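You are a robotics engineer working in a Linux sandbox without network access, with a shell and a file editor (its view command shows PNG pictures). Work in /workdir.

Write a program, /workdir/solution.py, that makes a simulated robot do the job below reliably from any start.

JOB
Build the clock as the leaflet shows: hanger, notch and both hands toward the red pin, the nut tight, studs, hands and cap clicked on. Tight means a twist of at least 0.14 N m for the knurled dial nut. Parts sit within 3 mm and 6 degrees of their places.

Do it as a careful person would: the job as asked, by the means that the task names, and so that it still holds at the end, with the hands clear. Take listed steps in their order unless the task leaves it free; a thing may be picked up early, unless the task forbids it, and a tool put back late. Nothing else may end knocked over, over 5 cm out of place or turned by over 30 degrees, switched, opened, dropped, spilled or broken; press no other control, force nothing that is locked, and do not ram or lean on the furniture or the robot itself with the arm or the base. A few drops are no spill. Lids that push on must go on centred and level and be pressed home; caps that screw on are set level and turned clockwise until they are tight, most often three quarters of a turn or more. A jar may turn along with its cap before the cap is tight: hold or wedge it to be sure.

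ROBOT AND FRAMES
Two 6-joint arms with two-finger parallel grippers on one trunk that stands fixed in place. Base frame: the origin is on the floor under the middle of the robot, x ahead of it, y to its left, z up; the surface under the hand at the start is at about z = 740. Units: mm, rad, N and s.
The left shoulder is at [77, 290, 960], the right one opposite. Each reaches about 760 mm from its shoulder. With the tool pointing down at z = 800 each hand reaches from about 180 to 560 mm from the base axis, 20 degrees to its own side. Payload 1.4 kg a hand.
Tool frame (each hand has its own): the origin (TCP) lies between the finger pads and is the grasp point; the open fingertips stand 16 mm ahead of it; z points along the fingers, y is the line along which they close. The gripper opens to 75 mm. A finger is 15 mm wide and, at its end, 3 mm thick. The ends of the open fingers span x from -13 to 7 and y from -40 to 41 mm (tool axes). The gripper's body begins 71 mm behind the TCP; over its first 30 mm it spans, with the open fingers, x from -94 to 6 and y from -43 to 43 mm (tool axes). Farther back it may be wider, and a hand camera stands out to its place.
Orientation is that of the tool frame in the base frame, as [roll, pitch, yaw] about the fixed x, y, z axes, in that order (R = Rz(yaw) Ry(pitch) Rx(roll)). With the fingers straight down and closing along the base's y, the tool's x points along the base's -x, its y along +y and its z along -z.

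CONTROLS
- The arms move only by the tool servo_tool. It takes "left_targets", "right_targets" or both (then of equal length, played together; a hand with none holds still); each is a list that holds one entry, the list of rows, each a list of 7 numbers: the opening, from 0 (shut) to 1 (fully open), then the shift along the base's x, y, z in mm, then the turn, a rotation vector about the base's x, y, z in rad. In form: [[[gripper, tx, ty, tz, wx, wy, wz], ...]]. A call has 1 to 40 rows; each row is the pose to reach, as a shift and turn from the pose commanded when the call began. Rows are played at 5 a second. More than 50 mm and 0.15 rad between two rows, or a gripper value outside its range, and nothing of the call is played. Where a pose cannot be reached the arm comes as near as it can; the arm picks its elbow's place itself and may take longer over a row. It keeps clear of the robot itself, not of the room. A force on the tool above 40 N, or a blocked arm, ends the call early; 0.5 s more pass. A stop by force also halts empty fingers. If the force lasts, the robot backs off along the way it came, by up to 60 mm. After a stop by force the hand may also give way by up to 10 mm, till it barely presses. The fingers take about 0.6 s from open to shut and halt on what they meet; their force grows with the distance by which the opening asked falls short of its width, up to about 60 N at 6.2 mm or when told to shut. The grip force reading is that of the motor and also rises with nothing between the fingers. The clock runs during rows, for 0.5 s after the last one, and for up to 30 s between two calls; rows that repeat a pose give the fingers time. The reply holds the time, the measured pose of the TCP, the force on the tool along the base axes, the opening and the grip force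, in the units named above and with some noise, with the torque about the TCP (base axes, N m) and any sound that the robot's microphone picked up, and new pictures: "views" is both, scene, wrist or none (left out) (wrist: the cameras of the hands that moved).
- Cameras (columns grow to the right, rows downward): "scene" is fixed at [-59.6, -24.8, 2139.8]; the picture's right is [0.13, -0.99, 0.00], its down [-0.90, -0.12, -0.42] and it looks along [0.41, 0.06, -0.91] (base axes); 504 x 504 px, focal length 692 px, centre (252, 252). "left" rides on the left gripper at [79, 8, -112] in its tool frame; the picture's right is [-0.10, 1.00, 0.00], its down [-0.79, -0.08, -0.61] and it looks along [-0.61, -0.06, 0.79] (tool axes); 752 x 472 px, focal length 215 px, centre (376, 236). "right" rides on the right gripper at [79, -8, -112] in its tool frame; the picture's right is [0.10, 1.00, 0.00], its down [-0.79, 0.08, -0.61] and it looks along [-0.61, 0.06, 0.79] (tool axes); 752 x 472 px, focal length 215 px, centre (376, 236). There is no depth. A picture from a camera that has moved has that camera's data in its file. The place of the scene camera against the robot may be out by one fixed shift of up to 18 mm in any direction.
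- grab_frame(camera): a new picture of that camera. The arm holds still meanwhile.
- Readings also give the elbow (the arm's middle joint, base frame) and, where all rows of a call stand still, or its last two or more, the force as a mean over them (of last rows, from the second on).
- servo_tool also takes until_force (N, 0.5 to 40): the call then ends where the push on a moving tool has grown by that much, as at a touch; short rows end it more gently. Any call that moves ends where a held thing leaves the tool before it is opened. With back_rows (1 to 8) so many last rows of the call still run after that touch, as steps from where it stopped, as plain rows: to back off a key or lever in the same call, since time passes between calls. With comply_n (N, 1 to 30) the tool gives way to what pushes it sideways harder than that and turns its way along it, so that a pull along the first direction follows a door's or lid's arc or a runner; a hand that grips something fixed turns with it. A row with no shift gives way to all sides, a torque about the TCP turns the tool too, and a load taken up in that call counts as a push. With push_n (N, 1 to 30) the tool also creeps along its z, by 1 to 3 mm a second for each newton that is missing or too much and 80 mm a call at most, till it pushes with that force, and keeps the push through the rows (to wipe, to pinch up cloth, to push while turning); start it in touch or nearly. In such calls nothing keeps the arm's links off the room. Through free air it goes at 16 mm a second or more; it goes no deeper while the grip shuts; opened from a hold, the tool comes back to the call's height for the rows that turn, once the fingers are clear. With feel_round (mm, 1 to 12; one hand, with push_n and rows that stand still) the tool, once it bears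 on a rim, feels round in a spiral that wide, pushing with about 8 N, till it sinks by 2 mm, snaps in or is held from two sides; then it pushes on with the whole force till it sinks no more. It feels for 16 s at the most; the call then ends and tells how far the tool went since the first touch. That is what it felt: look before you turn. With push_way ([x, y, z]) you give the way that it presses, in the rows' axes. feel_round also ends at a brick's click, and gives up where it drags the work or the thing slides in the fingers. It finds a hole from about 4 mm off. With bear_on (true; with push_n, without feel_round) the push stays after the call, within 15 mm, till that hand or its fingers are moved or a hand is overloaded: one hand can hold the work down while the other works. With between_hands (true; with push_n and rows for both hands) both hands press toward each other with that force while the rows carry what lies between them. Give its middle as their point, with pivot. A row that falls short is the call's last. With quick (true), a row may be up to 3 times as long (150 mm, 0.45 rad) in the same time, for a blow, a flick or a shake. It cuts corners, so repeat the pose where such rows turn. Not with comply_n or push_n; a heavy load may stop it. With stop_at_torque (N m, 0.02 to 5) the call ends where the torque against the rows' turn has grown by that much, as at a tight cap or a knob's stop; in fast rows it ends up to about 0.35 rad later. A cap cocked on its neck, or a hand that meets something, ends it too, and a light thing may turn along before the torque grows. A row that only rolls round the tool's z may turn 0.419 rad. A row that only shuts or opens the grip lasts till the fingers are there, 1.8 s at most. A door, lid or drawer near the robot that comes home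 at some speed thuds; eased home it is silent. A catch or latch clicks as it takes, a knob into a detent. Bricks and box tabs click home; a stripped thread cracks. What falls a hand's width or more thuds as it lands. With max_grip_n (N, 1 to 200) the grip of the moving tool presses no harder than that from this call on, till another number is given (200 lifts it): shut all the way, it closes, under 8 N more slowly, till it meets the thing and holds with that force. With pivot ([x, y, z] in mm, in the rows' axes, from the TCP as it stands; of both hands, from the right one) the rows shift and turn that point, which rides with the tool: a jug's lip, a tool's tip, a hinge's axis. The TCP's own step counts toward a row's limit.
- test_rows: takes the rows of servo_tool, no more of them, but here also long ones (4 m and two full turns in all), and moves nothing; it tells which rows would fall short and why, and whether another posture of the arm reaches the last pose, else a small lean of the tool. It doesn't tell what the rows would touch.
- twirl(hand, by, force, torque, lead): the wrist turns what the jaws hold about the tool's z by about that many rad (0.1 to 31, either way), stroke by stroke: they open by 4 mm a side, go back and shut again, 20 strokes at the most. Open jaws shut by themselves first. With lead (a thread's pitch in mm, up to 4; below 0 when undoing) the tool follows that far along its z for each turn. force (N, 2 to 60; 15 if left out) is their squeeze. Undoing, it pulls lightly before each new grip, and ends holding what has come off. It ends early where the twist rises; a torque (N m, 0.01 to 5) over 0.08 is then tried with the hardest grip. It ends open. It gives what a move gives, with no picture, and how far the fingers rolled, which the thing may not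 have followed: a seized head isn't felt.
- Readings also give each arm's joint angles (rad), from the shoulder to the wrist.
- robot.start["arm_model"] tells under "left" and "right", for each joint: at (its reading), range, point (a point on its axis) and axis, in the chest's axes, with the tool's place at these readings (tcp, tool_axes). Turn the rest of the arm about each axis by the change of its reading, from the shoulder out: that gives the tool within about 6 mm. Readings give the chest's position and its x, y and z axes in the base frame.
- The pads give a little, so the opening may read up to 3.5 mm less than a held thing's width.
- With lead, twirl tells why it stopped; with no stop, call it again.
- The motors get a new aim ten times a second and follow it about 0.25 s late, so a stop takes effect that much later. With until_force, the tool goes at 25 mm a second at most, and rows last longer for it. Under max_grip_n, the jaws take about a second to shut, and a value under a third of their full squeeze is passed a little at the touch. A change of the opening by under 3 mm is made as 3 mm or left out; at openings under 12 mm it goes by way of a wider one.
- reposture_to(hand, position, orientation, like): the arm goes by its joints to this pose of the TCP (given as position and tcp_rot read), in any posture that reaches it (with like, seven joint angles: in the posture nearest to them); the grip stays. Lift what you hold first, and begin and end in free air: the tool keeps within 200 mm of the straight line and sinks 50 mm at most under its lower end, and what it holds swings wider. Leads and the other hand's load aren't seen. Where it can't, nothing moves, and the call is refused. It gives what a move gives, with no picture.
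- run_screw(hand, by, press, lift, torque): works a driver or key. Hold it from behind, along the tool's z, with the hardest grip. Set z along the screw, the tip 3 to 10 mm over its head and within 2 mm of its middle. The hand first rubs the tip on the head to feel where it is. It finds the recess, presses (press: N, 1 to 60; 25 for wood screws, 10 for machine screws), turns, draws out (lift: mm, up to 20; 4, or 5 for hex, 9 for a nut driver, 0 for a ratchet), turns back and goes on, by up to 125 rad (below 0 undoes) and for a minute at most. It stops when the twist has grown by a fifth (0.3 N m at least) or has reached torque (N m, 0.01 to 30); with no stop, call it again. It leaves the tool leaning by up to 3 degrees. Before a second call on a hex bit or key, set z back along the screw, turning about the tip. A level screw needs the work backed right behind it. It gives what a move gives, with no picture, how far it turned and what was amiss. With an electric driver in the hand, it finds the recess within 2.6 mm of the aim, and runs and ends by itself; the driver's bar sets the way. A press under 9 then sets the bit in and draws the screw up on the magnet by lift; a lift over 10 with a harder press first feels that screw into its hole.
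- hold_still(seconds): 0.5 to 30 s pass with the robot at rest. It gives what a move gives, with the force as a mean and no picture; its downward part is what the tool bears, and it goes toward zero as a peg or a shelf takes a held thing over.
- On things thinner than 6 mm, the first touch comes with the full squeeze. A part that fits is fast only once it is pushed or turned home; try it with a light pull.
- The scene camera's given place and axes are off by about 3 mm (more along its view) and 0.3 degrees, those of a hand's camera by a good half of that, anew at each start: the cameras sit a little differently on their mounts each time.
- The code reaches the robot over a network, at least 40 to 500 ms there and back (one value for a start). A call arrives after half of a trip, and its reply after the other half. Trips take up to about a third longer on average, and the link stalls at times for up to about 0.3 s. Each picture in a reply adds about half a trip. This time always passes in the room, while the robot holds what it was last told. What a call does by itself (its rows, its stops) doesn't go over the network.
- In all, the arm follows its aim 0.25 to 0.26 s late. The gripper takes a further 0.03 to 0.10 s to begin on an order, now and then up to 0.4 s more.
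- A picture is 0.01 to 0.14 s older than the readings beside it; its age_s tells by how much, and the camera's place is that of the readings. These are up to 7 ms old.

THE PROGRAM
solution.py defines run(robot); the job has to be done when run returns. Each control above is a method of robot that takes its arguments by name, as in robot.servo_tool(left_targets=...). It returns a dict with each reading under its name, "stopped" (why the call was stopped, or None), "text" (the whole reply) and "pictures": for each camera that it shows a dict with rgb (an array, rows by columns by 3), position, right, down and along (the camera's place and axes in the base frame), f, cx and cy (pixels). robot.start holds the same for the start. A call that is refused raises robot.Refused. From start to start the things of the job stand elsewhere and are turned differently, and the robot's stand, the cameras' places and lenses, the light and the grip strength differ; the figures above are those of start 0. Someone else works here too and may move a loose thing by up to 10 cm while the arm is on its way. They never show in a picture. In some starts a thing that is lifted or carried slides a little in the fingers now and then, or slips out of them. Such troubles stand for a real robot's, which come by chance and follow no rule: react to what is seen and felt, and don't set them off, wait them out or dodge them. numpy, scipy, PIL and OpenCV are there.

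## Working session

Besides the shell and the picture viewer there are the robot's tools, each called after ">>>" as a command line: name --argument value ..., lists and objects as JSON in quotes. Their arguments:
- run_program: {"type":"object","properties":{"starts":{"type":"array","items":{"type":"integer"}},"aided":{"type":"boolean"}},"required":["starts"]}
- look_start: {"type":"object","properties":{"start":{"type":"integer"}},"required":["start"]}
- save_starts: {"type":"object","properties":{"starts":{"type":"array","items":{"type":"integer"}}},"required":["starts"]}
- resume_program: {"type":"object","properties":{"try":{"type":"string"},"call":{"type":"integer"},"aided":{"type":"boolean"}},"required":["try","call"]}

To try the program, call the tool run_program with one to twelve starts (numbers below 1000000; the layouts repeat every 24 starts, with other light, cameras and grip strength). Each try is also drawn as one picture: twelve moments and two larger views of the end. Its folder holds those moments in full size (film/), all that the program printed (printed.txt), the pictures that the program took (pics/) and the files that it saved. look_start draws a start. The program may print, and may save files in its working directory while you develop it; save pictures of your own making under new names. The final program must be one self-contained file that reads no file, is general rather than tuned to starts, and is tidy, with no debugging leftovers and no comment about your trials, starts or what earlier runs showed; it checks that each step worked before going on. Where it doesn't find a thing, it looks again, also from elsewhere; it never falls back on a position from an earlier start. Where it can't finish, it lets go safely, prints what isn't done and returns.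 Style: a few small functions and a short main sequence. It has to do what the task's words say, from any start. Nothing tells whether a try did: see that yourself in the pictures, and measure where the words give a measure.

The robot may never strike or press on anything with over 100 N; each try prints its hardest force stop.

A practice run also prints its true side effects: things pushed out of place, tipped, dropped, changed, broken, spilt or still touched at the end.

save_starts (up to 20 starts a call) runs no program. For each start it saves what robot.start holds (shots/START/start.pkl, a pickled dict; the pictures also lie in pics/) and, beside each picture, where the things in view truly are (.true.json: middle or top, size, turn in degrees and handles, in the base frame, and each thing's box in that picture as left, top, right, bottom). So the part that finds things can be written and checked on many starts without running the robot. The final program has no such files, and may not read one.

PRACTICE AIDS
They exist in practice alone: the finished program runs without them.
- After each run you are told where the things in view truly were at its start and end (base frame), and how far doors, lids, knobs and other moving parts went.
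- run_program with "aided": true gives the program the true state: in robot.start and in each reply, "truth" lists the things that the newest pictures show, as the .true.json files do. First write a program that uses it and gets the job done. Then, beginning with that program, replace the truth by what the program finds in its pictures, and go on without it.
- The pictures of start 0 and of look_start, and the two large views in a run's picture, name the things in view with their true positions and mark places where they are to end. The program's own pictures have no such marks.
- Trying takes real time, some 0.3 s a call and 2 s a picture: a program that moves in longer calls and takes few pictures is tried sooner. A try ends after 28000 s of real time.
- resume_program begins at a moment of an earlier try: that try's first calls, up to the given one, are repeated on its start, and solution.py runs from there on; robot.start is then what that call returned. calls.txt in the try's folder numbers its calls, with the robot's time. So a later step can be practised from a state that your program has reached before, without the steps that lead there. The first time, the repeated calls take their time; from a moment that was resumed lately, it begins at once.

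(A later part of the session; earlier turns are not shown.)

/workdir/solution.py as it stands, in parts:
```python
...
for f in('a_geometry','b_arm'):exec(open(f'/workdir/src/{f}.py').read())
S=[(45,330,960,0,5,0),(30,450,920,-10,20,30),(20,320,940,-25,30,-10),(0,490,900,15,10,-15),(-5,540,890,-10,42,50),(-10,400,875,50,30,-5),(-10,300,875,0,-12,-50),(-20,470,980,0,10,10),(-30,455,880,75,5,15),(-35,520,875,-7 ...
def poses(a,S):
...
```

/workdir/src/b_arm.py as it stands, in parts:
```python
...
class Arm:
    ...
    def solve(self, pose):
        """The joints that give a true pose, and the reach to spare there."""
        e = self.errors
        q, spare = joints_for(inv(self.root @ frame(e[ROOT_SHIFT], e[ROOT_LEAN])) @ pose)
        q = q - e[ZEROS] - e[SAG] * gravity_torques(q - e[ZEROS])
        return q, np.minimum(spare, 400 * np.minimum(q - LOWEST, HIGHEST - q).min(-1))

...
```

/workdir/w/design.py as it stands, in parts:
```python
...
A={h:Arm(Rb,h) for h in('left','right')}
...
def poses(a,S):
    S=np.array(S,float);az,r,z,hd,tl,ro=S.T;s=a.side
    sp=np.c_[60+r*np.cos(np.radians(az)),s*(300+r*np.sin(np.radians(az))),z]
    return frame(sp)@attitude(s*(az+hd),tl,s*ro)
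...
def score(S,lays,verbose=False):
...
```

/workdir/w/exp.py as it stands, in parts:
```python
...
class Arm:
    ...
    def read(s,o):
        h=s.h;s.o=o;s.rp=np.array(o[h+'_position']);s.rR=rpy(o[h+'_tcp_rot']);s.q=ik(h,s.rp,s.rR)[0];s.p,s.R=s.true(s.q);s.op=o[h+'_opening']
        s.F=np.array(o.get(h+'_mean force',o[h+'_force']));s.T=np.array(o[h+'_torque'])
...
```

```bash
cd /workdir; sed -i 's/(-20,470,980,0,10,10)/(-20,460,965,0,22,10)/; s/(0,490,900,15,10,-15)/(0,485,900,15,13,-15)/' solution.py; python3 - <<'E'
import sys;sys.argv=['',0]
exec(open('/workdir/w/design.py').read().split("if __name__")[0])
exec([l for l in open('/workdir/solution.py') if l.startswith('S=')][0])
print(A['left'].solve(poses(A['left'],S))[1]);print(score(S,range(24),True))
E
```

```text
[103.96  86.71 203.43  30.28 118.82 156.75 120.49  55.99  35.8   27.71  24.33 240.82 122.71  47.07]
0 [0.6  0.53 0.58 0.74 0.67 0.61 0.11 0.13 0.14] [ 7  0 13 11 15  7  7  7 16  5  4 15]
1 [0.6  0.56 0.63 0.74 0.67 0.55 0.1  0.13 0.13] [ 9  0 20 16  6  7 18  5  8  6  3  7]
2 [0.66 0.65 0.81 0.78 0.74 0.58 0.13 0.1  0.14] [ 7  0 16  6  4  9  8  4  5  7  6  8]
3 [0.56 0.55 0.57 0.72 0.67 0.56 0.1  0.12 0.13] [12  0 14 15 15 16 18  7  8  4  9 10]
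4 [0.55 0.54 0.57 0.76 0.69 0.61 0.12 0.11 0.14] [ 8  0 17  7  5  4  7  8 16  7  2  9]
5 [0.58 0.52 0.54 0.74 0.63 0.53 0.09 0.13 0.13] [ 8  0 15 18  7 11 10 13  8  8  4 20]
6 [0.62 0.56 0.63 0.75 0.7  0.58 0.11 0.14 0.14] [10  0 12  8 13  7 17  8 11  9  2 11]
7 [0.55 0.52 0.53 0.75 0.65 0.6  0.09 0.12 0.13] [ 8  0 17 18 11  3 10  7  6  4  8  5]
8 [0.51 0.52 0.54 0.68 0.64 0.54 0.09 0.1  0.13] [ 4  0 18 12  6  6  8 11  9  9  5 10]
9 [0.65 0.57 0.64 0.78 0.71 0.57 0.1  0.14 0.14] [ 8  0 10  7  8  1 11  3 20  2  9  9]
10 [0.68 0.65 0.74 0.83 0.8  0.72 0.15 0.16 0.14] [ 6  0  8 13  8 12  6 13  5  0 16]
11 [0.6  0.74 0.88 0.75 0.86 0.69 0.16 0.12 0.14] [ 8  0 11 13  7  3 16  5 14 12 10  8]
12 [0.72 0.6  0.69 0.84 0.73 0.56 0.12 0.16 0.14] [ 4  0 15  9 10 12  8 18  6 13  9 11]
13 [0.61 0.55 0.59 0.77 0.69 0.62 0.12 0.14 0.14] [ 2  0 10 15  8 12  6 18  8  6  5 12]
14 [0.67 0.73 0.88 0.83 0.84 0.65 0.16 0.15 0.14] [ 6  0 18 12  7 16  4 10  3  4 10]
15 [0.74 0.63 0.73 0.85 0.78 0.65 0.13 0.18 0.14] [ 5  0 16  7  9 18 12  1  9 18  8]
16 [0.64 0.56 0.64 0.76 0.71 0.63 0.1  0.13 0.14] [ 6  0 16 18 13  7  7  2  7  9  3  6]
17 [0.54 0.68 0.69 0.73 0.81 0.65 0.15 0.11 0.14] [ 8  0  8 15 10 16 12  8  8  9  1  7]
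18 [0.6  0.52 0.55 0.75 0.66 0.58 0.1  0.13 0.14] [ 8  0 15 13  6  8  6 12 13  1  2 13]
19 [0.52 0.53 0.52 0.68 0.66 0.54 0.09 0.1  0.13] [ 6  0 15 17 16  5 12 12  7  2  9  4]
20 [0.57 0.59 0.61 0.73 0.74 0.55 0.11 0.11 0.14] [13  0 19 12 14  5 10 18 12  7  7  4]
21 [0.82 0.73 0.93 0.97 0.89 0.67 0.15 0.18 0.15] [13  0  7  8  7  6  8 11  1  4 13]
22 [0.72 0.64 0.77 0.86 0.77 0.6  0.13 0.17 0.14] [ 6  0  8  7 12 18  4  3  6  6 17  4]
23 [0.54 0.61 0.58 0.72 0.74 0.67 0.13 0.11 0.14] [ 8  0 18 14  5  8  8 13 11  3  5 18]
32.451623851890844
```

>>> run_program --starts '[2,3,7,8,11,12,18,20,21,22,23,10]' --aided true

```text
start 2: the program crashed; ended at 10 s after 6 calls; force stops 0; side effects: none; picture: runs/041_start2/film.png
truly, at the start (base frame, mm): clock movement middle [382.0, 207.0, 769.0], turned -147.0 degrees; poured dial middle [575.0, 235.0, 795.0], turned -125.0 degrees; rubber washer middle [405.0, -72.0, 741.0], turned -155.0 degrees; brass washer middle [354.0, -180.0, 741.0], turned -173.0 degrees; knurled dial nut middle [743.0, -293.0, 744.0], turned -12.0 degrees; hour stud middle [492.0, -200.0, 747.0], turned -72.0 degrees; hour stud middle [392.0, -348.0, 747.0], turned -153.0 degrees; hour stud middle [739.0, -244.0, 747.0], turned -104.0 degrees; hour stud middle [687.0, -255.0, 747.0], turned -155.0 degrees; short hour hand middle [494.0, 274.0, 744.0], turned 88.0 degrees; long minute hand middle [645.0, 122.0, 744.0], turned 137.0 degrees; centre cap middle [537.0, -195.0, 745.0], turned 151.0 degrees
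truly, at the end (base frame, mm): clock movement middle [382.0, 207.0, 769.0], turned -147.0 degrees; poured dial middle [575.0, 235.0, 795.0], turned -125.0 degrees; rubber washer middle [405.0, -72.0, 741.0], turned -155.0 degrees; brass washer middle [354.0, -180.0, 741.0], turned -173.0 degrees; knurled dial nut middle [743.0, -293.0, 744.0], turned -12.0 degrees; hour stud middle [492.0, -200.0, 747.0], turned -72.0 degrees; hour stud middle [392.0, -348.0, 747.0], turned -153.0 degrees; hour stud middle [739.0, -244.0, 747.0], turned -104.0 degrees; hour stud middle [687.0, -255.0, 747.0], turned -155.0 degrees; short hour hand middle [494.0, 274.0, 744.0], turned 88.0 degrees; long minute hand middle [645.0, 122.0, 744.0], turned 137.0 degrees; centre cap middle [537.0, -195.0, 745.0], turned 151.0 degrees
True
True
Traceback (most recent call last):
  File "solution.py", line 17, in run
    o=robot.grab_frame(camera=a.name);a.note(o);p=dict(o['pictures'][a.name]);p['rgb']=cv2.imencode('.png',p['rgb'])[1]
                                      ~~~~~~^^^
  File "<string>", line 44, in note
  File "<string>", line 41, in joints_read
  File "<string>", line 17, in pose_read
KeyError: 'left_tcp_rot'

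start 3: the program crashed; ended at 2 s after 3 calls; force stops 0; side effects: none; picture: runs/041_start3/film.png
truly, at the start (base frame, mm): clock movement middle [405.0, 124.0, 769.0], turned -108.0 degrees; poured dial middle [625.0, 335.0, 795.0], turned -125.0 degrees; rubber washer middle [518.0, -27.0, 741.0], turned -171.0 degrees; brass washer middle [418.0, -109.0, 741.0], turned -153.0 degrees; knurled dial nut middle [382.0, 57.0, 744.0], turned 97.0 degrees; hour stud middle [399.0, -54.0, 747.0], turned 101.0 degrees; hour stud middle [478.0, 8.0, 747.0], turned 132.0 degrees; hour stud middle [631.0, -250.0, 747.0], turned 27.0 degrees; hour stud middle [643.0, -111.0, 747.0], turned -4.0 degrees; short hour hand middle [415.0, 502.0, 744.0], turned -2.0 degrees; long minute hand middle [465.0, 330.0, 744.0], turned -59.0 degrees; centre cap middle [370.0, -135.0, 745.0], turned -70.0 degrees
truly, at the end (base frame, mm): clock movement middle [405.0, 124.0, 769.0], turned -108.0 degrees; poured dial middle [625.0, 335.0, 795.0], turned -125.0 degrees; rubber washer middle [518.0, -27.0, 741.0], turned -171.0 degrees; brass washer middle [418.0, -109.0, 741.0], turned -153.0 degrees; knurled dial nut middle [382.0, 57.0, 744.0], turned 97.0 degrees; hour stud middle [399.0, -54.0, 747.0], turned 101.0 degrees; hour stud middle [478.0, 8.0, 747.0], turned 132.0 degrees; hour stud middle [631.0, -250.0, 747.0], turned 27.0 degrees; hour stud middle [643.0, -111.0, 747.0], turned -4.0 degrees; short hour hand middle [415.0, 502.0, 744.0], turned -2.0 degrees; long minute hand middle [465.0, 330.0, 744.0], turned -59.0 degrees; centre cap middle [370.0, -135.0, 745.0], turned -70.0 degrees
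Traceback (most recent call last):
  File "solution.py", line 11, in run
    for a in A:print(a.go(*poses(a,[(50,300,970,0,0,0)]),step=40))
                     ~~~~^^^^^^^^^^^^^^^^^^^^^^^^^^^^^^^^^^^^^^^^
  File "<string>", line 106, in go
  File "<string>", line 97, in glide
  File "<string>", line 79, in play
Refused: 1.0013333333333332 is not a number from 0 to 1

start 7: the program crashed; ended at 8 s after 6 calls; force stops 0; side effects: none; picture: runs/041_start7/film.png
truly, at the start (base frame, mm): clock movement middle [406.0, 136.0, 769.0], turned -59.0 degrees; poured dial middle [625.0, 385.0, 795.0], turned -125.0 degrees; rubber washer middle [485.0, 44.0, 741.0], turned 152.0 degrees; brass washer middle [435.0, 33.0, 741.0], turned -174.0 degrees; knurled dial nut middle [457.0, -185.0, 744.0], turned 122.0 degrees; hour stud middle [535.0, 329.0, 747.0], turned 70.0 degrees; hour stud middle [531.0, 54.0, 747.0], turned 118.0 degrees; hour stud middle [599.0, -244.0, 747.0], turned 29.0 degrees; hour stud middle [638.0, -205.0, 747.0], turned 172.0 degrees; short hour hand middle [444.0, 472.0, 744.0], turned 148.0 degrees; long minute hand middle [385.0, 319.0, 744.0], turned -170.0 degrees; centre cap middle [720.0, 158.0, 745.0], turned -119.0 degrees
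truly, at the end (base frame, mm): clock movement middle [406.0, 136.0, 769.0], turned -59.0 degrees; poured dial middle [625.0, 385.0, 795.0], turned -125.0 degrees; rubber washer middle [485.0, 44.0, 741.0], turned 152.0 degrees; brass washer middle [435.0, 33.0, 741.0], turned -174.0 degrees; knurled dial nut middle [457.0, -185.0, 744.0], turned 122.0 degrees; hour stud middle [535.0, 329.0, 747.0], turned 70.0 degrees; hour stud middle [531.0, 54.0, 747.0], turned 118.0 degrees; hour stud middle [599.0, -244.0, 747.0], turned 29.0 degrees; hour stud middle [638.0, -205.0, 747.0], turned 172.0 degrees; short hour hand middle [444.0, 472.0, 744.0], turned 148.0 degrees; long minute hand middle [385.0, 319.0, 744.0], turned -170.0 degrees; centre cap middle [720.0, 158.0, 745.0], turned -119.0 degrees
True
True
Traceback (most recent call last):
  File "solution.py", line 17, in run
    o=robot.grab_frame(camera=a.name);a.note(o);p=dict(o['pictures'][a.name]);p['rgb']=cv2.imencode('.png',p['rgb'])[1]
                                      ~~~~~~^^^
  File "<string>", line 44, in note
  File "<string>", line 41, in joints_read
  File "<string>", line 17, in pose_read
KeyError: 'left_tcp_rot'

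start 8: the program crashed; ended at 11 s after 6 calls; force stops 0; side effects: none; picture: runs/041_start8/film.png
truly, at the start (base frame, mm): clock movement middle [307.0, 294.0, 769.0], turned 119.0 degrees; poured dial middle [575.0, 335.0, 795.0], turned -125.0 degrees; rubber washer middle [478.0, -13.0, 741.0], turned 147.0 degrees; brass washer middle [358.0, -102.0, 741.0], turned -174.0 degrees; knurled dial nut middle [720.0, -173.0, 744.0], turned 84.0 degrees; hour stud middle [606.0, 230.0, 747.0], turned -103.0 degrees; hour stud middle [690.0, 143.0, 747.0], turned 59.0 degrees; hour stud middle [581.0, -10.0, 747.0], turned -54.0 degrees; hour stud middle [428.0, -254.0, 747.0], turned 146.0 degrees; short hour hand middle [446.0, 272.0, 744.0], turned 169.0 degrees; long minute hand middle [376.0, 522.0, 744.0], turned -29.0 degrees; centre cap middle [358.0, 131.0, 745.0], turned -179.0 degrees
truly, at the end (base frame, mm): clock movement middle [307.0, 294.0, 769.0], turned 119.0 degrees; poured dial middle [575.0, 335.0, 795.0], turned -125.0 degrees; rubber washer middle [478.0, -13.0, 741.0], turned 147.0 degrees; brass washer middle [358.0, -102.0, 741.0], turned -174.0 degrees; knurled dial nut middle [720.0, -173.0, 744.0], turned 84.0 degrees; hour stud middle [690.0, 143.0, 747.0], turned 59.0 degrees; hour stud middle [581.0, -10.0, 747.0], turned -54.0 degrees; hour stud middle [428.0, -254.0, 747.0], turned 146.0 degrees; short hour hand middle [446.0, 272.0, 744.0], turned 169.0 degrees; long minute hand middle [376.0, 522.0, 744.0], turned -29.0 degrees
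True
True
Traceback (most recent call last):
  File "solution.py", line 17, in run
    o=robot.grab_frame(camera=a.name);a.note(o);p=dict(o['pictures'][a.name]);p['rgb']=cv2.imencode('.png',p['rgb'])[1]
                                      ~~~~~~^^^
  File "<string>", line 44, in note
  File "<string>", line 41, in joints_read
  File "<string>", line 17, in pose_read
KeyError: 'left_tcp_rot'

start 11: the program crashed; ended at 11 s after 6 calls; force stops 0; side effects: none; picture: runs/041_start11/film.png
truly, at the start (base frame, mm): clock movement middle [409.0, 219.0, 769.0], turned 177.0 degrees; poured dial middle [625.0, 235.0, 795.0], turned -125.0 degrees; rubber washer middle [522.0, -140.0, 741.0], turned -173.0 degrees; brass washer middle [410.0, -115.0, 741.0], turned -169.0 degrees; knurled dial nut middle [392.0, -218.0, 744.0], turned 98.0 degrees; hour stud middle [767.0, -245.0, 747.0], turned 55.0 degrees; hour stud middle [402.0, -60.0, 747.0], turned 4.0 degrees; hour stud middle [679.0, -231.0, 747.0], turned 175.0 degrees; hour stud middle [450.0, -113.0, 747.0], turned -137.0 degrees; short hour hand middle [445.0, 122.0, 744.0], turned 94.0 degrees; long minute hand middle [350.0, 28.0, 744.0], turned 147.0 degrees; centre cap middle [444.0, -218.0, 745.0], turned -72.0 degrees
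truly, at the end (base frame, mm): clock movement middle [409.0, 219.0, 769.0], turned 177.0 degrees; poured dial middle [625.0, 235.0, 795.0], turned -125.0 degrees; rubber washer middle [522.0, -140.0, 741.0], turned -173.0 degrees; brass washer middle [410.0, -115.0, 741.0], turned -169.0 degrees; knurled dial nut middle [392.0, -218.0, 744.0], turned 98.0 degrees; hour stud middle [767.0, -245.0, 747.0], turned 55.0 degrees; hour stud middle [402.0, -60.0, 747.0], turned 4.0 degrees; hour stud middle [679.0, -231.0, 747.0], turned 175.0 degrees; hour stud middle [450.0, -113.0, 747.0], turned -137.0 degrees; short hour hand middle [445.0, 122.0, 744.0], turned 94.0 degrees; long minute hand middle [350.0, 28.0, 744.0], turned 147.0 degrees; centre cap middle [444.0, -218.0, 745.0], turned -72.0 degrees
True
True
Traceback (most recent call last):
  File "solution.py", line 17, in run
    o=robot.grab_frame(camera=a.name);a.note(o);p=dict(o['pictures'][a.name]);p['rgb']=cv2.imencode('.png',p['rgb'])[1]
                                      ~~~~~~^^^
  File "<string>", line 44, in note
  File "<string>", line 41, in joints_read
  File "<string>", line 17, in pose_read
KeyError: 'left_tcp_rot'

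start 12: the program crashed; ended at 11 s after 6 calls; force stops 0; side effects: none; picture: runs/041_start12/film.png
truly, at the start (base frame, mm): clock movement middle [249.0, 102.0, 769.0], turned -137.0 degrees; poured dial middle [575.0, 285.0, 795.0], turned -125.0 degrees; rubber washer middle [484.0, -56.0, 741.0], turned 170.0 degrees; brass washer middle [450.0, -209.0, 741.0], turned 163.0 degrees; knurled dial nut middle [521.0, -116.0, 744.0], turned -163.0 degrees; hour stud middle [535.0, -59.0, 746.0], turned 58.0 degrees; hour stud middle [611.0, -173.0, 747.0], turned -159.0 degrees; hour stud middle [431.0, -38.0, 747.0], turned 44.0 degrees; hour stud middle [362.0, -230.0, 747.0], turned 136.0 degrees; short hour hand middle [364.0, -35.0, 744.0], turned -52.0 degrees; long minute hand middle [492.0, 181.0, 744.0], turned -61.0 degrees; centre cap middle [551.0, -51.0, 745.0], turned 175.0 degrees
truly, at the end (base frame, mm): clock movement middle [249.0, 102.0, 769.0], turned -137.0 degrees; poured dial middle [575.0, 285.0, 795.0], turned -125.0 degrees; rubber washer middle [484.0, -56.0, 741.0], turned 170.0 degrees; brass washer middle [450.0, -209.0, 741.0], turned 163.0 degrees; knurled dial nut middle [521.0, -116.0, 744.0], turned -163.0 degrees; hour stud middle [535.0, -59.0, 746.0], turned 58.0 degrees; hour stud middle [611.0, -173.0, 747.0], turned -159.0 degrees; hour stud middle [431.0, -38.0, 747.0], turned 44.0 degrees; hour stud middle [362.0, -230.0, 747.0], turned 136.0 degrees; short hour hand middle [364.0, -35.0, 744.0], turned -52.0 degrees; long minute hand middle [492.0, 181.0, 744.0], turned -61.0 degrees; centre cap middle [551.0, -51.0, 745.0], turned 175.0 degrees
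True
True
Traceback (most recent call last):
  File "solution.py", line 17, in run
    o=robot.grab_frame(camera=a.name);a.note(o);p=dict(o['pictures'][a.name]);p['rgb']=cv2.imencode('.png',p['rgb'])[1]
                                      ~~~~~~^^^
  File "<string>", line 44, in note
  File "<string>", line 41, in joints_read
  File "<string>", line 17, in pose_read
KeyError: 'left_tcp_rot'

start 18: the program crashed; ended at 2 s after 3 calls; force stops 0; side effects: none; picture: runs/041_start18/film.png
truly, at the start (base frame, mm): clock movement middle [346.0, 300.0, 769.0], turned -166.0 degrees; poured dial middle [575.0, 385.0, 795.0], turned -125.0 degrees; rubber washer middle [384.0, 28.0, 741.0], turned -157.0 degrees; brass washer middle [508.0, 44.0, 741.0], turned -161.0 degrees; knurled dial nut middle [364.0, -187.0, 744.0], turned -75.0 degrees; hour stud middle [408.0, 220.0, 747.0], turned 14.0 degrees; hour stud middle [572.0, -245.0, 747.0], turned -135.0 degrees; hour stud middle [590.0, 10.0, 747.0], turned 118.0 degrees; hour stud middle [378.0, -89.0, 747.0], turned 52.0 degrees; short hour hand middle [628.0, 307.0, 744.0], turned 61.0 degrees; long minute hand middle [502.0, 495.0, 744.0], turned 62.0 degrees; centre cap middle [435.0, 126.0, 745.0], turned -179.0 degrees
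truly, at the end (base frame, mm): clock movement middle [346.0, 300.0, 769.0], turned -166.0 degrees; poured dial middle [575.0, 385.0, 795.0], turned -125.0 degrees; rubber washer middle [384.0, 28.0, 741.0], turned -157.0 degrees; brass washer middle [508.0, 44.0, 741.0], turned -161.0 degrees; knurled dial nut middle [364.0, -187.0, 744.0], turned -75.0 degrees; hour stud middle [408.0, 220.0, 747.0], turned 14.0 degrees; hour stud middle [572.0, -245.0, 747.0], turned -135.0 degrees; hour stud middle [590.0, 10.0, 747.0], turned 118.0 degrees; hour stud middle [378.0, -89.0, 747.0], turned 52.0 degrees; short hour hand middle [628.0, 307.0, 744.0], turned 61.0 degrees; long minute hand middle [502.0, 495.0, 744.0], turned 62.0 degrees; centre cap middle [435.0, 126.0, 745.0], turned -179.0 degrees
Traceback (most recent call last):
  File "solution.py", line 11, in run
    for a in A:print(a.go(*poses(a,[(50,300,970,0,0,0)]),step=40))
                     ~~~~^^^^^^^^^^^^^^^^^^^^^^^^^^^^^^^^^^^^^^^^
  File "<string>", line 106, in go
  File "<string>", line 97, in glide
  File "<string>", line 79, in play
Refused: 1.0013333333333332 is not a number from 0 to 1

start 20: the program crashed; ended at 3 s after 3 calls; force stops 0; side effects: none; picture: runs/041_start20/film.png
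truly, at the start (base frame, mm): clock movement middle [396.0, 105.0, 769.0], turned 92.0 degrees; poured dial middle [625.0, 335.0, 795.0], turned -125.0 degrees; rubber washer middle [493.0, 16.0, 741.0], turned 169.0 degrees; brass washer middle [563.0, -4.0, 741.0], turned 150.0 degrees; knurled dial nut middle [419.0, -113.0, 744.0], turned -165.0 degrees; hour stud middle [636.0, 242.0, 747.0], turned 109.0 degrees; hour stud middle [540.0, -174.0, 747.0], turned 26.0 degrees; hour stud middle [456.0, -35.0, 747.0], turned -61.0 degrees; hour stud middle [426.0, -118.0, 756.0], turned 154.0 degrees; short hour hand middle [509.0, 242.0, 744.0], turned -84.0 degrees; long minute hand middle [388.0, 196.0, 744.0], turned -106.0 degrees; centre cap middle [732.0, 56.0, 745.0], turned 145.0 degrees
truly, at the end (base frame, mm): clock movement middle [396.0, 105.0, 769.0], turned 92.0 degrees; poured dial middle [625.0, 335.0, 795.0], turned -125.0 degrees; rubber washer middle [493.0, 16.0, 741.0], turned 169.0 degrees; brass washer middle [563.0, -4.0, 741.0], turned 150.0 degrees; knurled dial nut middle [419.0, -113.0, 744.0], turned -165.0 degrees; hour stud middle [636.0, 242.0, 747.0], turned 109.0 degrees; hour stud middle [540.0, -174.0, 747.0], turned 26.0 degrees; hour stud middle [456.0, -35.0, 747.0], turned -61.0 degrees; hour stud middle [426.0, -118.0, 756.0], turned 154.0 degrees; short hour hand middle [509.0, 242.0, 744.0], turned -84.0 degrees; long minute hand middle [388.0, 196.0, 744.0], turned -106.0 degrees; centre cap middle [732.0, 56.0, 745.0], turned 145.0 degrees
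Traceback (most recent call last):
  File "solution.py", line 11, in run
    for a in A:print(a.go(*poses(a,[(50,300,970,0,0,0)]),step=40))
                     ~~~~^^^^^^^^^^^^^^^^^^^^^^^^^^^^^^^^^^^^^^^^
  File "<string>", line 106, in go
  File "<string>", line 97, in glide
  File "<string>", line 79, in play
Refused: 1.0013333333333332 is not a number from 0 to 1

start 21: the program crashed; ended at 9 s after 6 calls; force stops 0; side effects: none; picture: runs/041_start21/film.png
truly, at the start (base frame, mm): clock movement middle [379.0, 105.0, 769.0], turned 4.0 degrees; poured dial middle [575.0, 185.0, 795.0], turned -125.0 degrees; rubber washer middle [513.0, -240.0, 741.0], turned 175.0 degrees; brass washer middle [398.0, -190.0, 741.0], turned -176.0 degrees; knurled dial nut middle [456.0, -379.0, 744.0], turned 86.0 degrees; hour stud middle [339.0, -247.0, 747.0], turned -154.0 degrees; hour stud middle [558.0, -183.0, 747.0], turned 2.0 degrees; hour stud middle [520.0, -163.0, 747.0], turned 4.0 degrees; hour stud middle [682.0, -386.0, 747.0], turned 121.0 degrees; short hour hand middle [539.0, 305.0, 744.0], turned -97.0 degrees; long minute hand middle [481.0, 100.0, 744.0], turned -103.0 degrees
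truly, at the end (base frame, mm): clock movement middle [379.0, 105.0, 769.0], turned 4.0 degrees; poured dial middle [575.0, 185.0, 795.0], turned -125.0 degrees; rubber washer middle [513.0, -240.0, 741.0], turned 175.0 degrees; brass washer middle [398.0, -190.0, 741.0], turned -176.0 degrees; knurled dial nut middle [456.0, -379.0, 744.0], turned 86.0 degrees; hour stud middle [339.0, -247.0, 747.0], turned -154.0 degrees; hour stud middle [558.0, -183.0, 747.0], turned 2.0 degrees; hour stud middle [520.0, -163.0, 747.0], turned 4.0 degrees; hour stud middle [682.0, -386.0, 747.0], turned 121.0 degrees; short hour hand middle [539.0, 305.0, 744.0], turned -97.0 degrees; long minute hand middle [481.0, 100.0, 744.0], turned -103.0 degrees
True
True
Traceback (most recent call last):
  File "solution.py", line 17, in run
    o=robot.grab_frame(camera=a.name);a.note(o);p=dict(o['pictures'][a.name]);p['rgb']=cv2.imencode('.png',p['rgb'])[1]
                                      ~~~~~~^^^
  File "<string>", line 44, in note
  File "<string>", line 41, in joints_read
  File "<string>", line 17, in pose_read
KeyError: 'left_tcp_rot'

start 22: the program crashed; ended at 10 s after 6 calls; force stops 0; side effects: none; picture: runs/041_start22/film.png
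truly, at the start (base frame, mm): clock movement middle [303.0, 119.0, 769.0], turned 70.0 degrees; poured dial middle [575.0, 85.0, 795.0], turned -125.0 degrees; rubber washer middle [455.0, -250.0, 741.0], turned -146.0 degrees; brass washer middle [471.0, -363.0, 741.0], turned 177.0 degrees; knurled dial nut middle [389.0, -119.0, 744.0], turned 21.0 degrees; hour stud middle [438.0, -36.0, 747.0], turned 149.0 degrees; hour stud middle [649.0, -286.0, 747.0], turned -114.0 degrees; hour stud middle [283.0, -362.0, 747.0], turned -93.0 degrees; hour stud middle [643.0, -248.0, 747.0], turned 76.0 degrees; short hour hand middle [567.0, 170.0, 744.0], turned -94.0 degrees; long minute hand middle [424.0, 65.0, 744.0], turned -68.0 degrees; centre cap middle [344.0, -545.0, 745.0], turned -58.0 degrees
truly, at the end (base frame, mm): clock movement middle [303.0, 119.0, 769.0], turned 70.0 degrees; poured dial middle [575.0, 85.0, 795.0], turned -125.0 degrees; rubber washer middle [455.0, -250.0, 741.0], turned -146.0 degrees; brass washer middle [471.0, -363.0, 741.0], turned 177.0 degrees; hour stud middle [649.0, -286.0, 747.0], turned -114.0 degrees; hour stud middle [283.0, -362.0, 747.0], turned -93.0 degrees; hour stud middle [643.0, -248.0, 747.0], turned 76.0 degrees; short hour hand middle [567.0, 170.0, 744.0], turned -94.0 degrees; long minute hand middle [424.0, 65.0, 744.0], turned -68.0 degrees; centre cap middle [344.0, -545.0, 745.0], turned -58.0 degrees
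True
True
Traceback (most recent call last):
  File "solution.py", line 17, in run
    o=robot.grab_frame(camera=a.name);a.note(o);p=dict(o['pictures'][a.name]);p['rgb']=cv2.imencode('.png',p['rgb'])[1]
                                      ~~~~~~^^^
  File "<string>", line 44, in note
  File "<string>", line 41, in joints_read
  File "<string>", line 17, in pose_read
KeyError: 'left_tcp_rot'

start 23: the program crashed; ended at 12 s after 6 calls; force stops 0; side effects: none; picture: runs/041_start23/film.png
truly, at the start (base frame, mm): clock movement middle [418.0, 145.0, 769.0], turned -5.0 degrees; poured dial middle [575.0, 385.0, 795.0], turned -125.0 degrees; rubber washer middle [468.0, 44.0, 741.0], turned 164.0 degrees; brass washer middle [373.0, 58.0, 741.0], turned -156.0 degrees; knurled dial nut middle [319.0, 206.0, 744.0], turned 64.0 degrees; hour stud middle [680.0, 125.0, 747.0], turned -116.0 degrees; hour stud middle [575.0, 77.0, 747.0], turned 145.0 degrees; hour stud middle [531.0, -36.0, 747.0], turned -117.0 degrees; hour stud middle [569.0, 38.0, 747.0], turned 60.0 degrees; short hour hand middle [279.0, 472.0, 744.0], turned -16.0 degrees; long minute hand middle [501.0, 286.0, 744.0], turned -165.0 degrees; centre cap middle [390.0, 3.0, 745.0], turned -59.0 degrees
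truly, at the end (base frame, mm): clock movement middle [418.0, 145.0, 769.0], turned -5.0 degrees; poured dial middle [575.0, 385.0, 795.0], turned -125.0 degrees; rubber washer middle [468.0, 44.0, 741.0], turned 164.0 degrees; brass washer middle [373.0, 58.0, 741.0], turned -156.0 degrees; knurled dial nut middle [319.0, 206.0, 744.0], turned 64.0 degrees; hour stud middle [680.0, 125.0, 747.0], turned -116.0 degrees; hour stud middle [575.0, 77.0, 747.0], turned 145.0 degrees; hour stud middle [531.0, -36.0, 747.0], turned -117.0 degrees; hour stud middle [569.0, 38.0, 747.0], turned 60.0 degrees; short hour hand middle [279.0, 472.0, 744.0], turned -16.0 degrees; long minute hand middle [501.0, 286.0, 744.0], turned -165.0 degrees; centre cap middle [390.0, 3.0, 745.0], turned -59.0 degrees
True
True
Traceback (most recent call last):
  File "solution.py", line 17, in run
    o=robot.grab_frame(camera=a.name);a.note(o);p=dict(o['pictures'][a.name]);p['rgb']=cv2.imencode('.png',p['rgb'])[1]
                                      ~~~~~~^^^
  File "<string>", line 44, in note
  File "<string>", line 41, in joints_read
  File "<string>", line 17, in pose_read
KeyError: 'left_tcp_rot'

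start 10: the program crashed; ended at 9 s after 6 calls; force stops 0; side effects: none; picture: runs/041_start10/film.png
truly, at the start (base frame, mm): clock movement middle [352.0, 184.0, 769.0], turned 108.0 degrees; poured dial middle [575.0, 335.0, 795.0], turned -125.0 degrees; rubber washer middle [320.0, 51.0, 741.0], turned 178.0 degrees; brass washer middle [470.0, -145.0, 741.0], turned 168.0 degrees; knurled dial nut middle [611.0, -115.0, 744.0], turned -21.0 degrees; hour stud middle [538.0, -78.0, 747.0], turned -140.0 degrees; hour stud middle [533.0, -246.0, 747.0], turned 66.0 degrees; hour stud middle [367.0, 74.0, 747.0], turned 62.0 degrees; short hour hand middle [357.0, 471.0, 744.0], turned -87.0 degrees; long minute hand middle [585.0, 465.0, 744.0], turned -71.0 degrees; centre cap middle [376.0, 12.0, 745.0], turned 37.0 degrees
truly, at the end (base frame, mm): clock movement middle [352.0, 184.0, 769.0], turned 108.0 degrees; poured dial middle [575.0, 335.0, 795.0], turned -125.0 degrees; rubber washer middle [320.0, 51.0, 741.0], turned 178.0 degrees; brass washer middle [470.0, -145.0, 741.0], turned 168.0 degrees; knurled dial nut middle [611.0, -115.0, 744.0], turned -21.0 degrees; hour stud middle [538.0, -78.0, 747.0], turned -140.0 degrees; hour stud middle [533.0, -246.0, 747.0], turned 66.0 degrees; hour stud middle [367.0, 74.0, 747.0], turned 62.0 degrees; short hour hand middle [357.0, 471.0, 744.0], turned -87.0 degrees; long minute hand middle [585.0, 465.0, 744.0], turned -71.0 degrees; centre cap middle [376.0, 12.0, 745.0], turned 37.0 degrees
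True
True
Traceback (most recent call last):
  File "solution.py", line 17, in run
    o=robot.grab_frame(camera=a.name);a.note(o);p=dict(o['pictures'][a.name]);p['rgb']=cv2.imencode('.png',p['rgb'])[1]
                                      ~~~~~~^^^
  File "<string>", line 44, in note
  File "<string>", line 41, in joints_read
  File "<string>", line 17, in pose_read
KeyError: 'left_tcp_rot'
```

```bash
cd /workdir && ls src w runs | head -120
```

```text
runs:
003_start20
004_start0
006_start0
006_start16
006_start7
007_start0
008_start0
009_start0
010_start0
011_start0
012_start0
013_start0
014_start0
015_start0
016_start0
017_start0
018_start0
019_start0
020_start0
021_start0
022_start0
023_start0
024_start0
025_start0
026_start0
027_start0
028_start0
029_start0
030_start0
031_start0
032_start0
033_start0
034_start0
035_start0
036_start0
037_start0
038_start0
039_start0
040_start0
041_start10
041_start11
041_start12
041_start18
041_start2
041_start20
041_start21
041_start22
041_start23
041_start3
041_start7
041_start8

src:
a_geometry.py
b_arm.py

w:
D0.pkl
__pycache__
a.png
cal0.pkl
cal0.py
cal1.py
cal16.pkl
cal2.py
cal3.py
cal7.pkl
d0.txt
d1.txt
design.py
devarm.py
exp.py
fing0.py
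geo0.py
kin.py
kin0.py
lay.py
leaf.png
mont.py
rect.py
scenes0.png
scenes1.png
scenes2.png
scenes3.png
st_a.pkl
st_b.pkl
st_c.pkl
st_d.pkl
st_e.pkl
st_f.pkl
st_g.pkl
st_h.pkl
st_i.pkl
st_j.pkl
st_k0.pkl
st_k1.pkl
st_k10.pkl
st_k11.pkl
st_k2.pkl
st_k3.pkl
st_k4.pkl
st_k5.pkl
st_k6.pkl
st_k7.pkl
st_k8.pkl
st_k9.pkl
st_l.pkl
st_m.pkl
st_n.pkl
st_n2.pkl
st_n3.pkl
st_n4.pkl
st_n5.pkl
st_o.pkl
st_p.pkl
st_q.pkl
st_r.pkl
st_s.pkl
st_t.pkl
```

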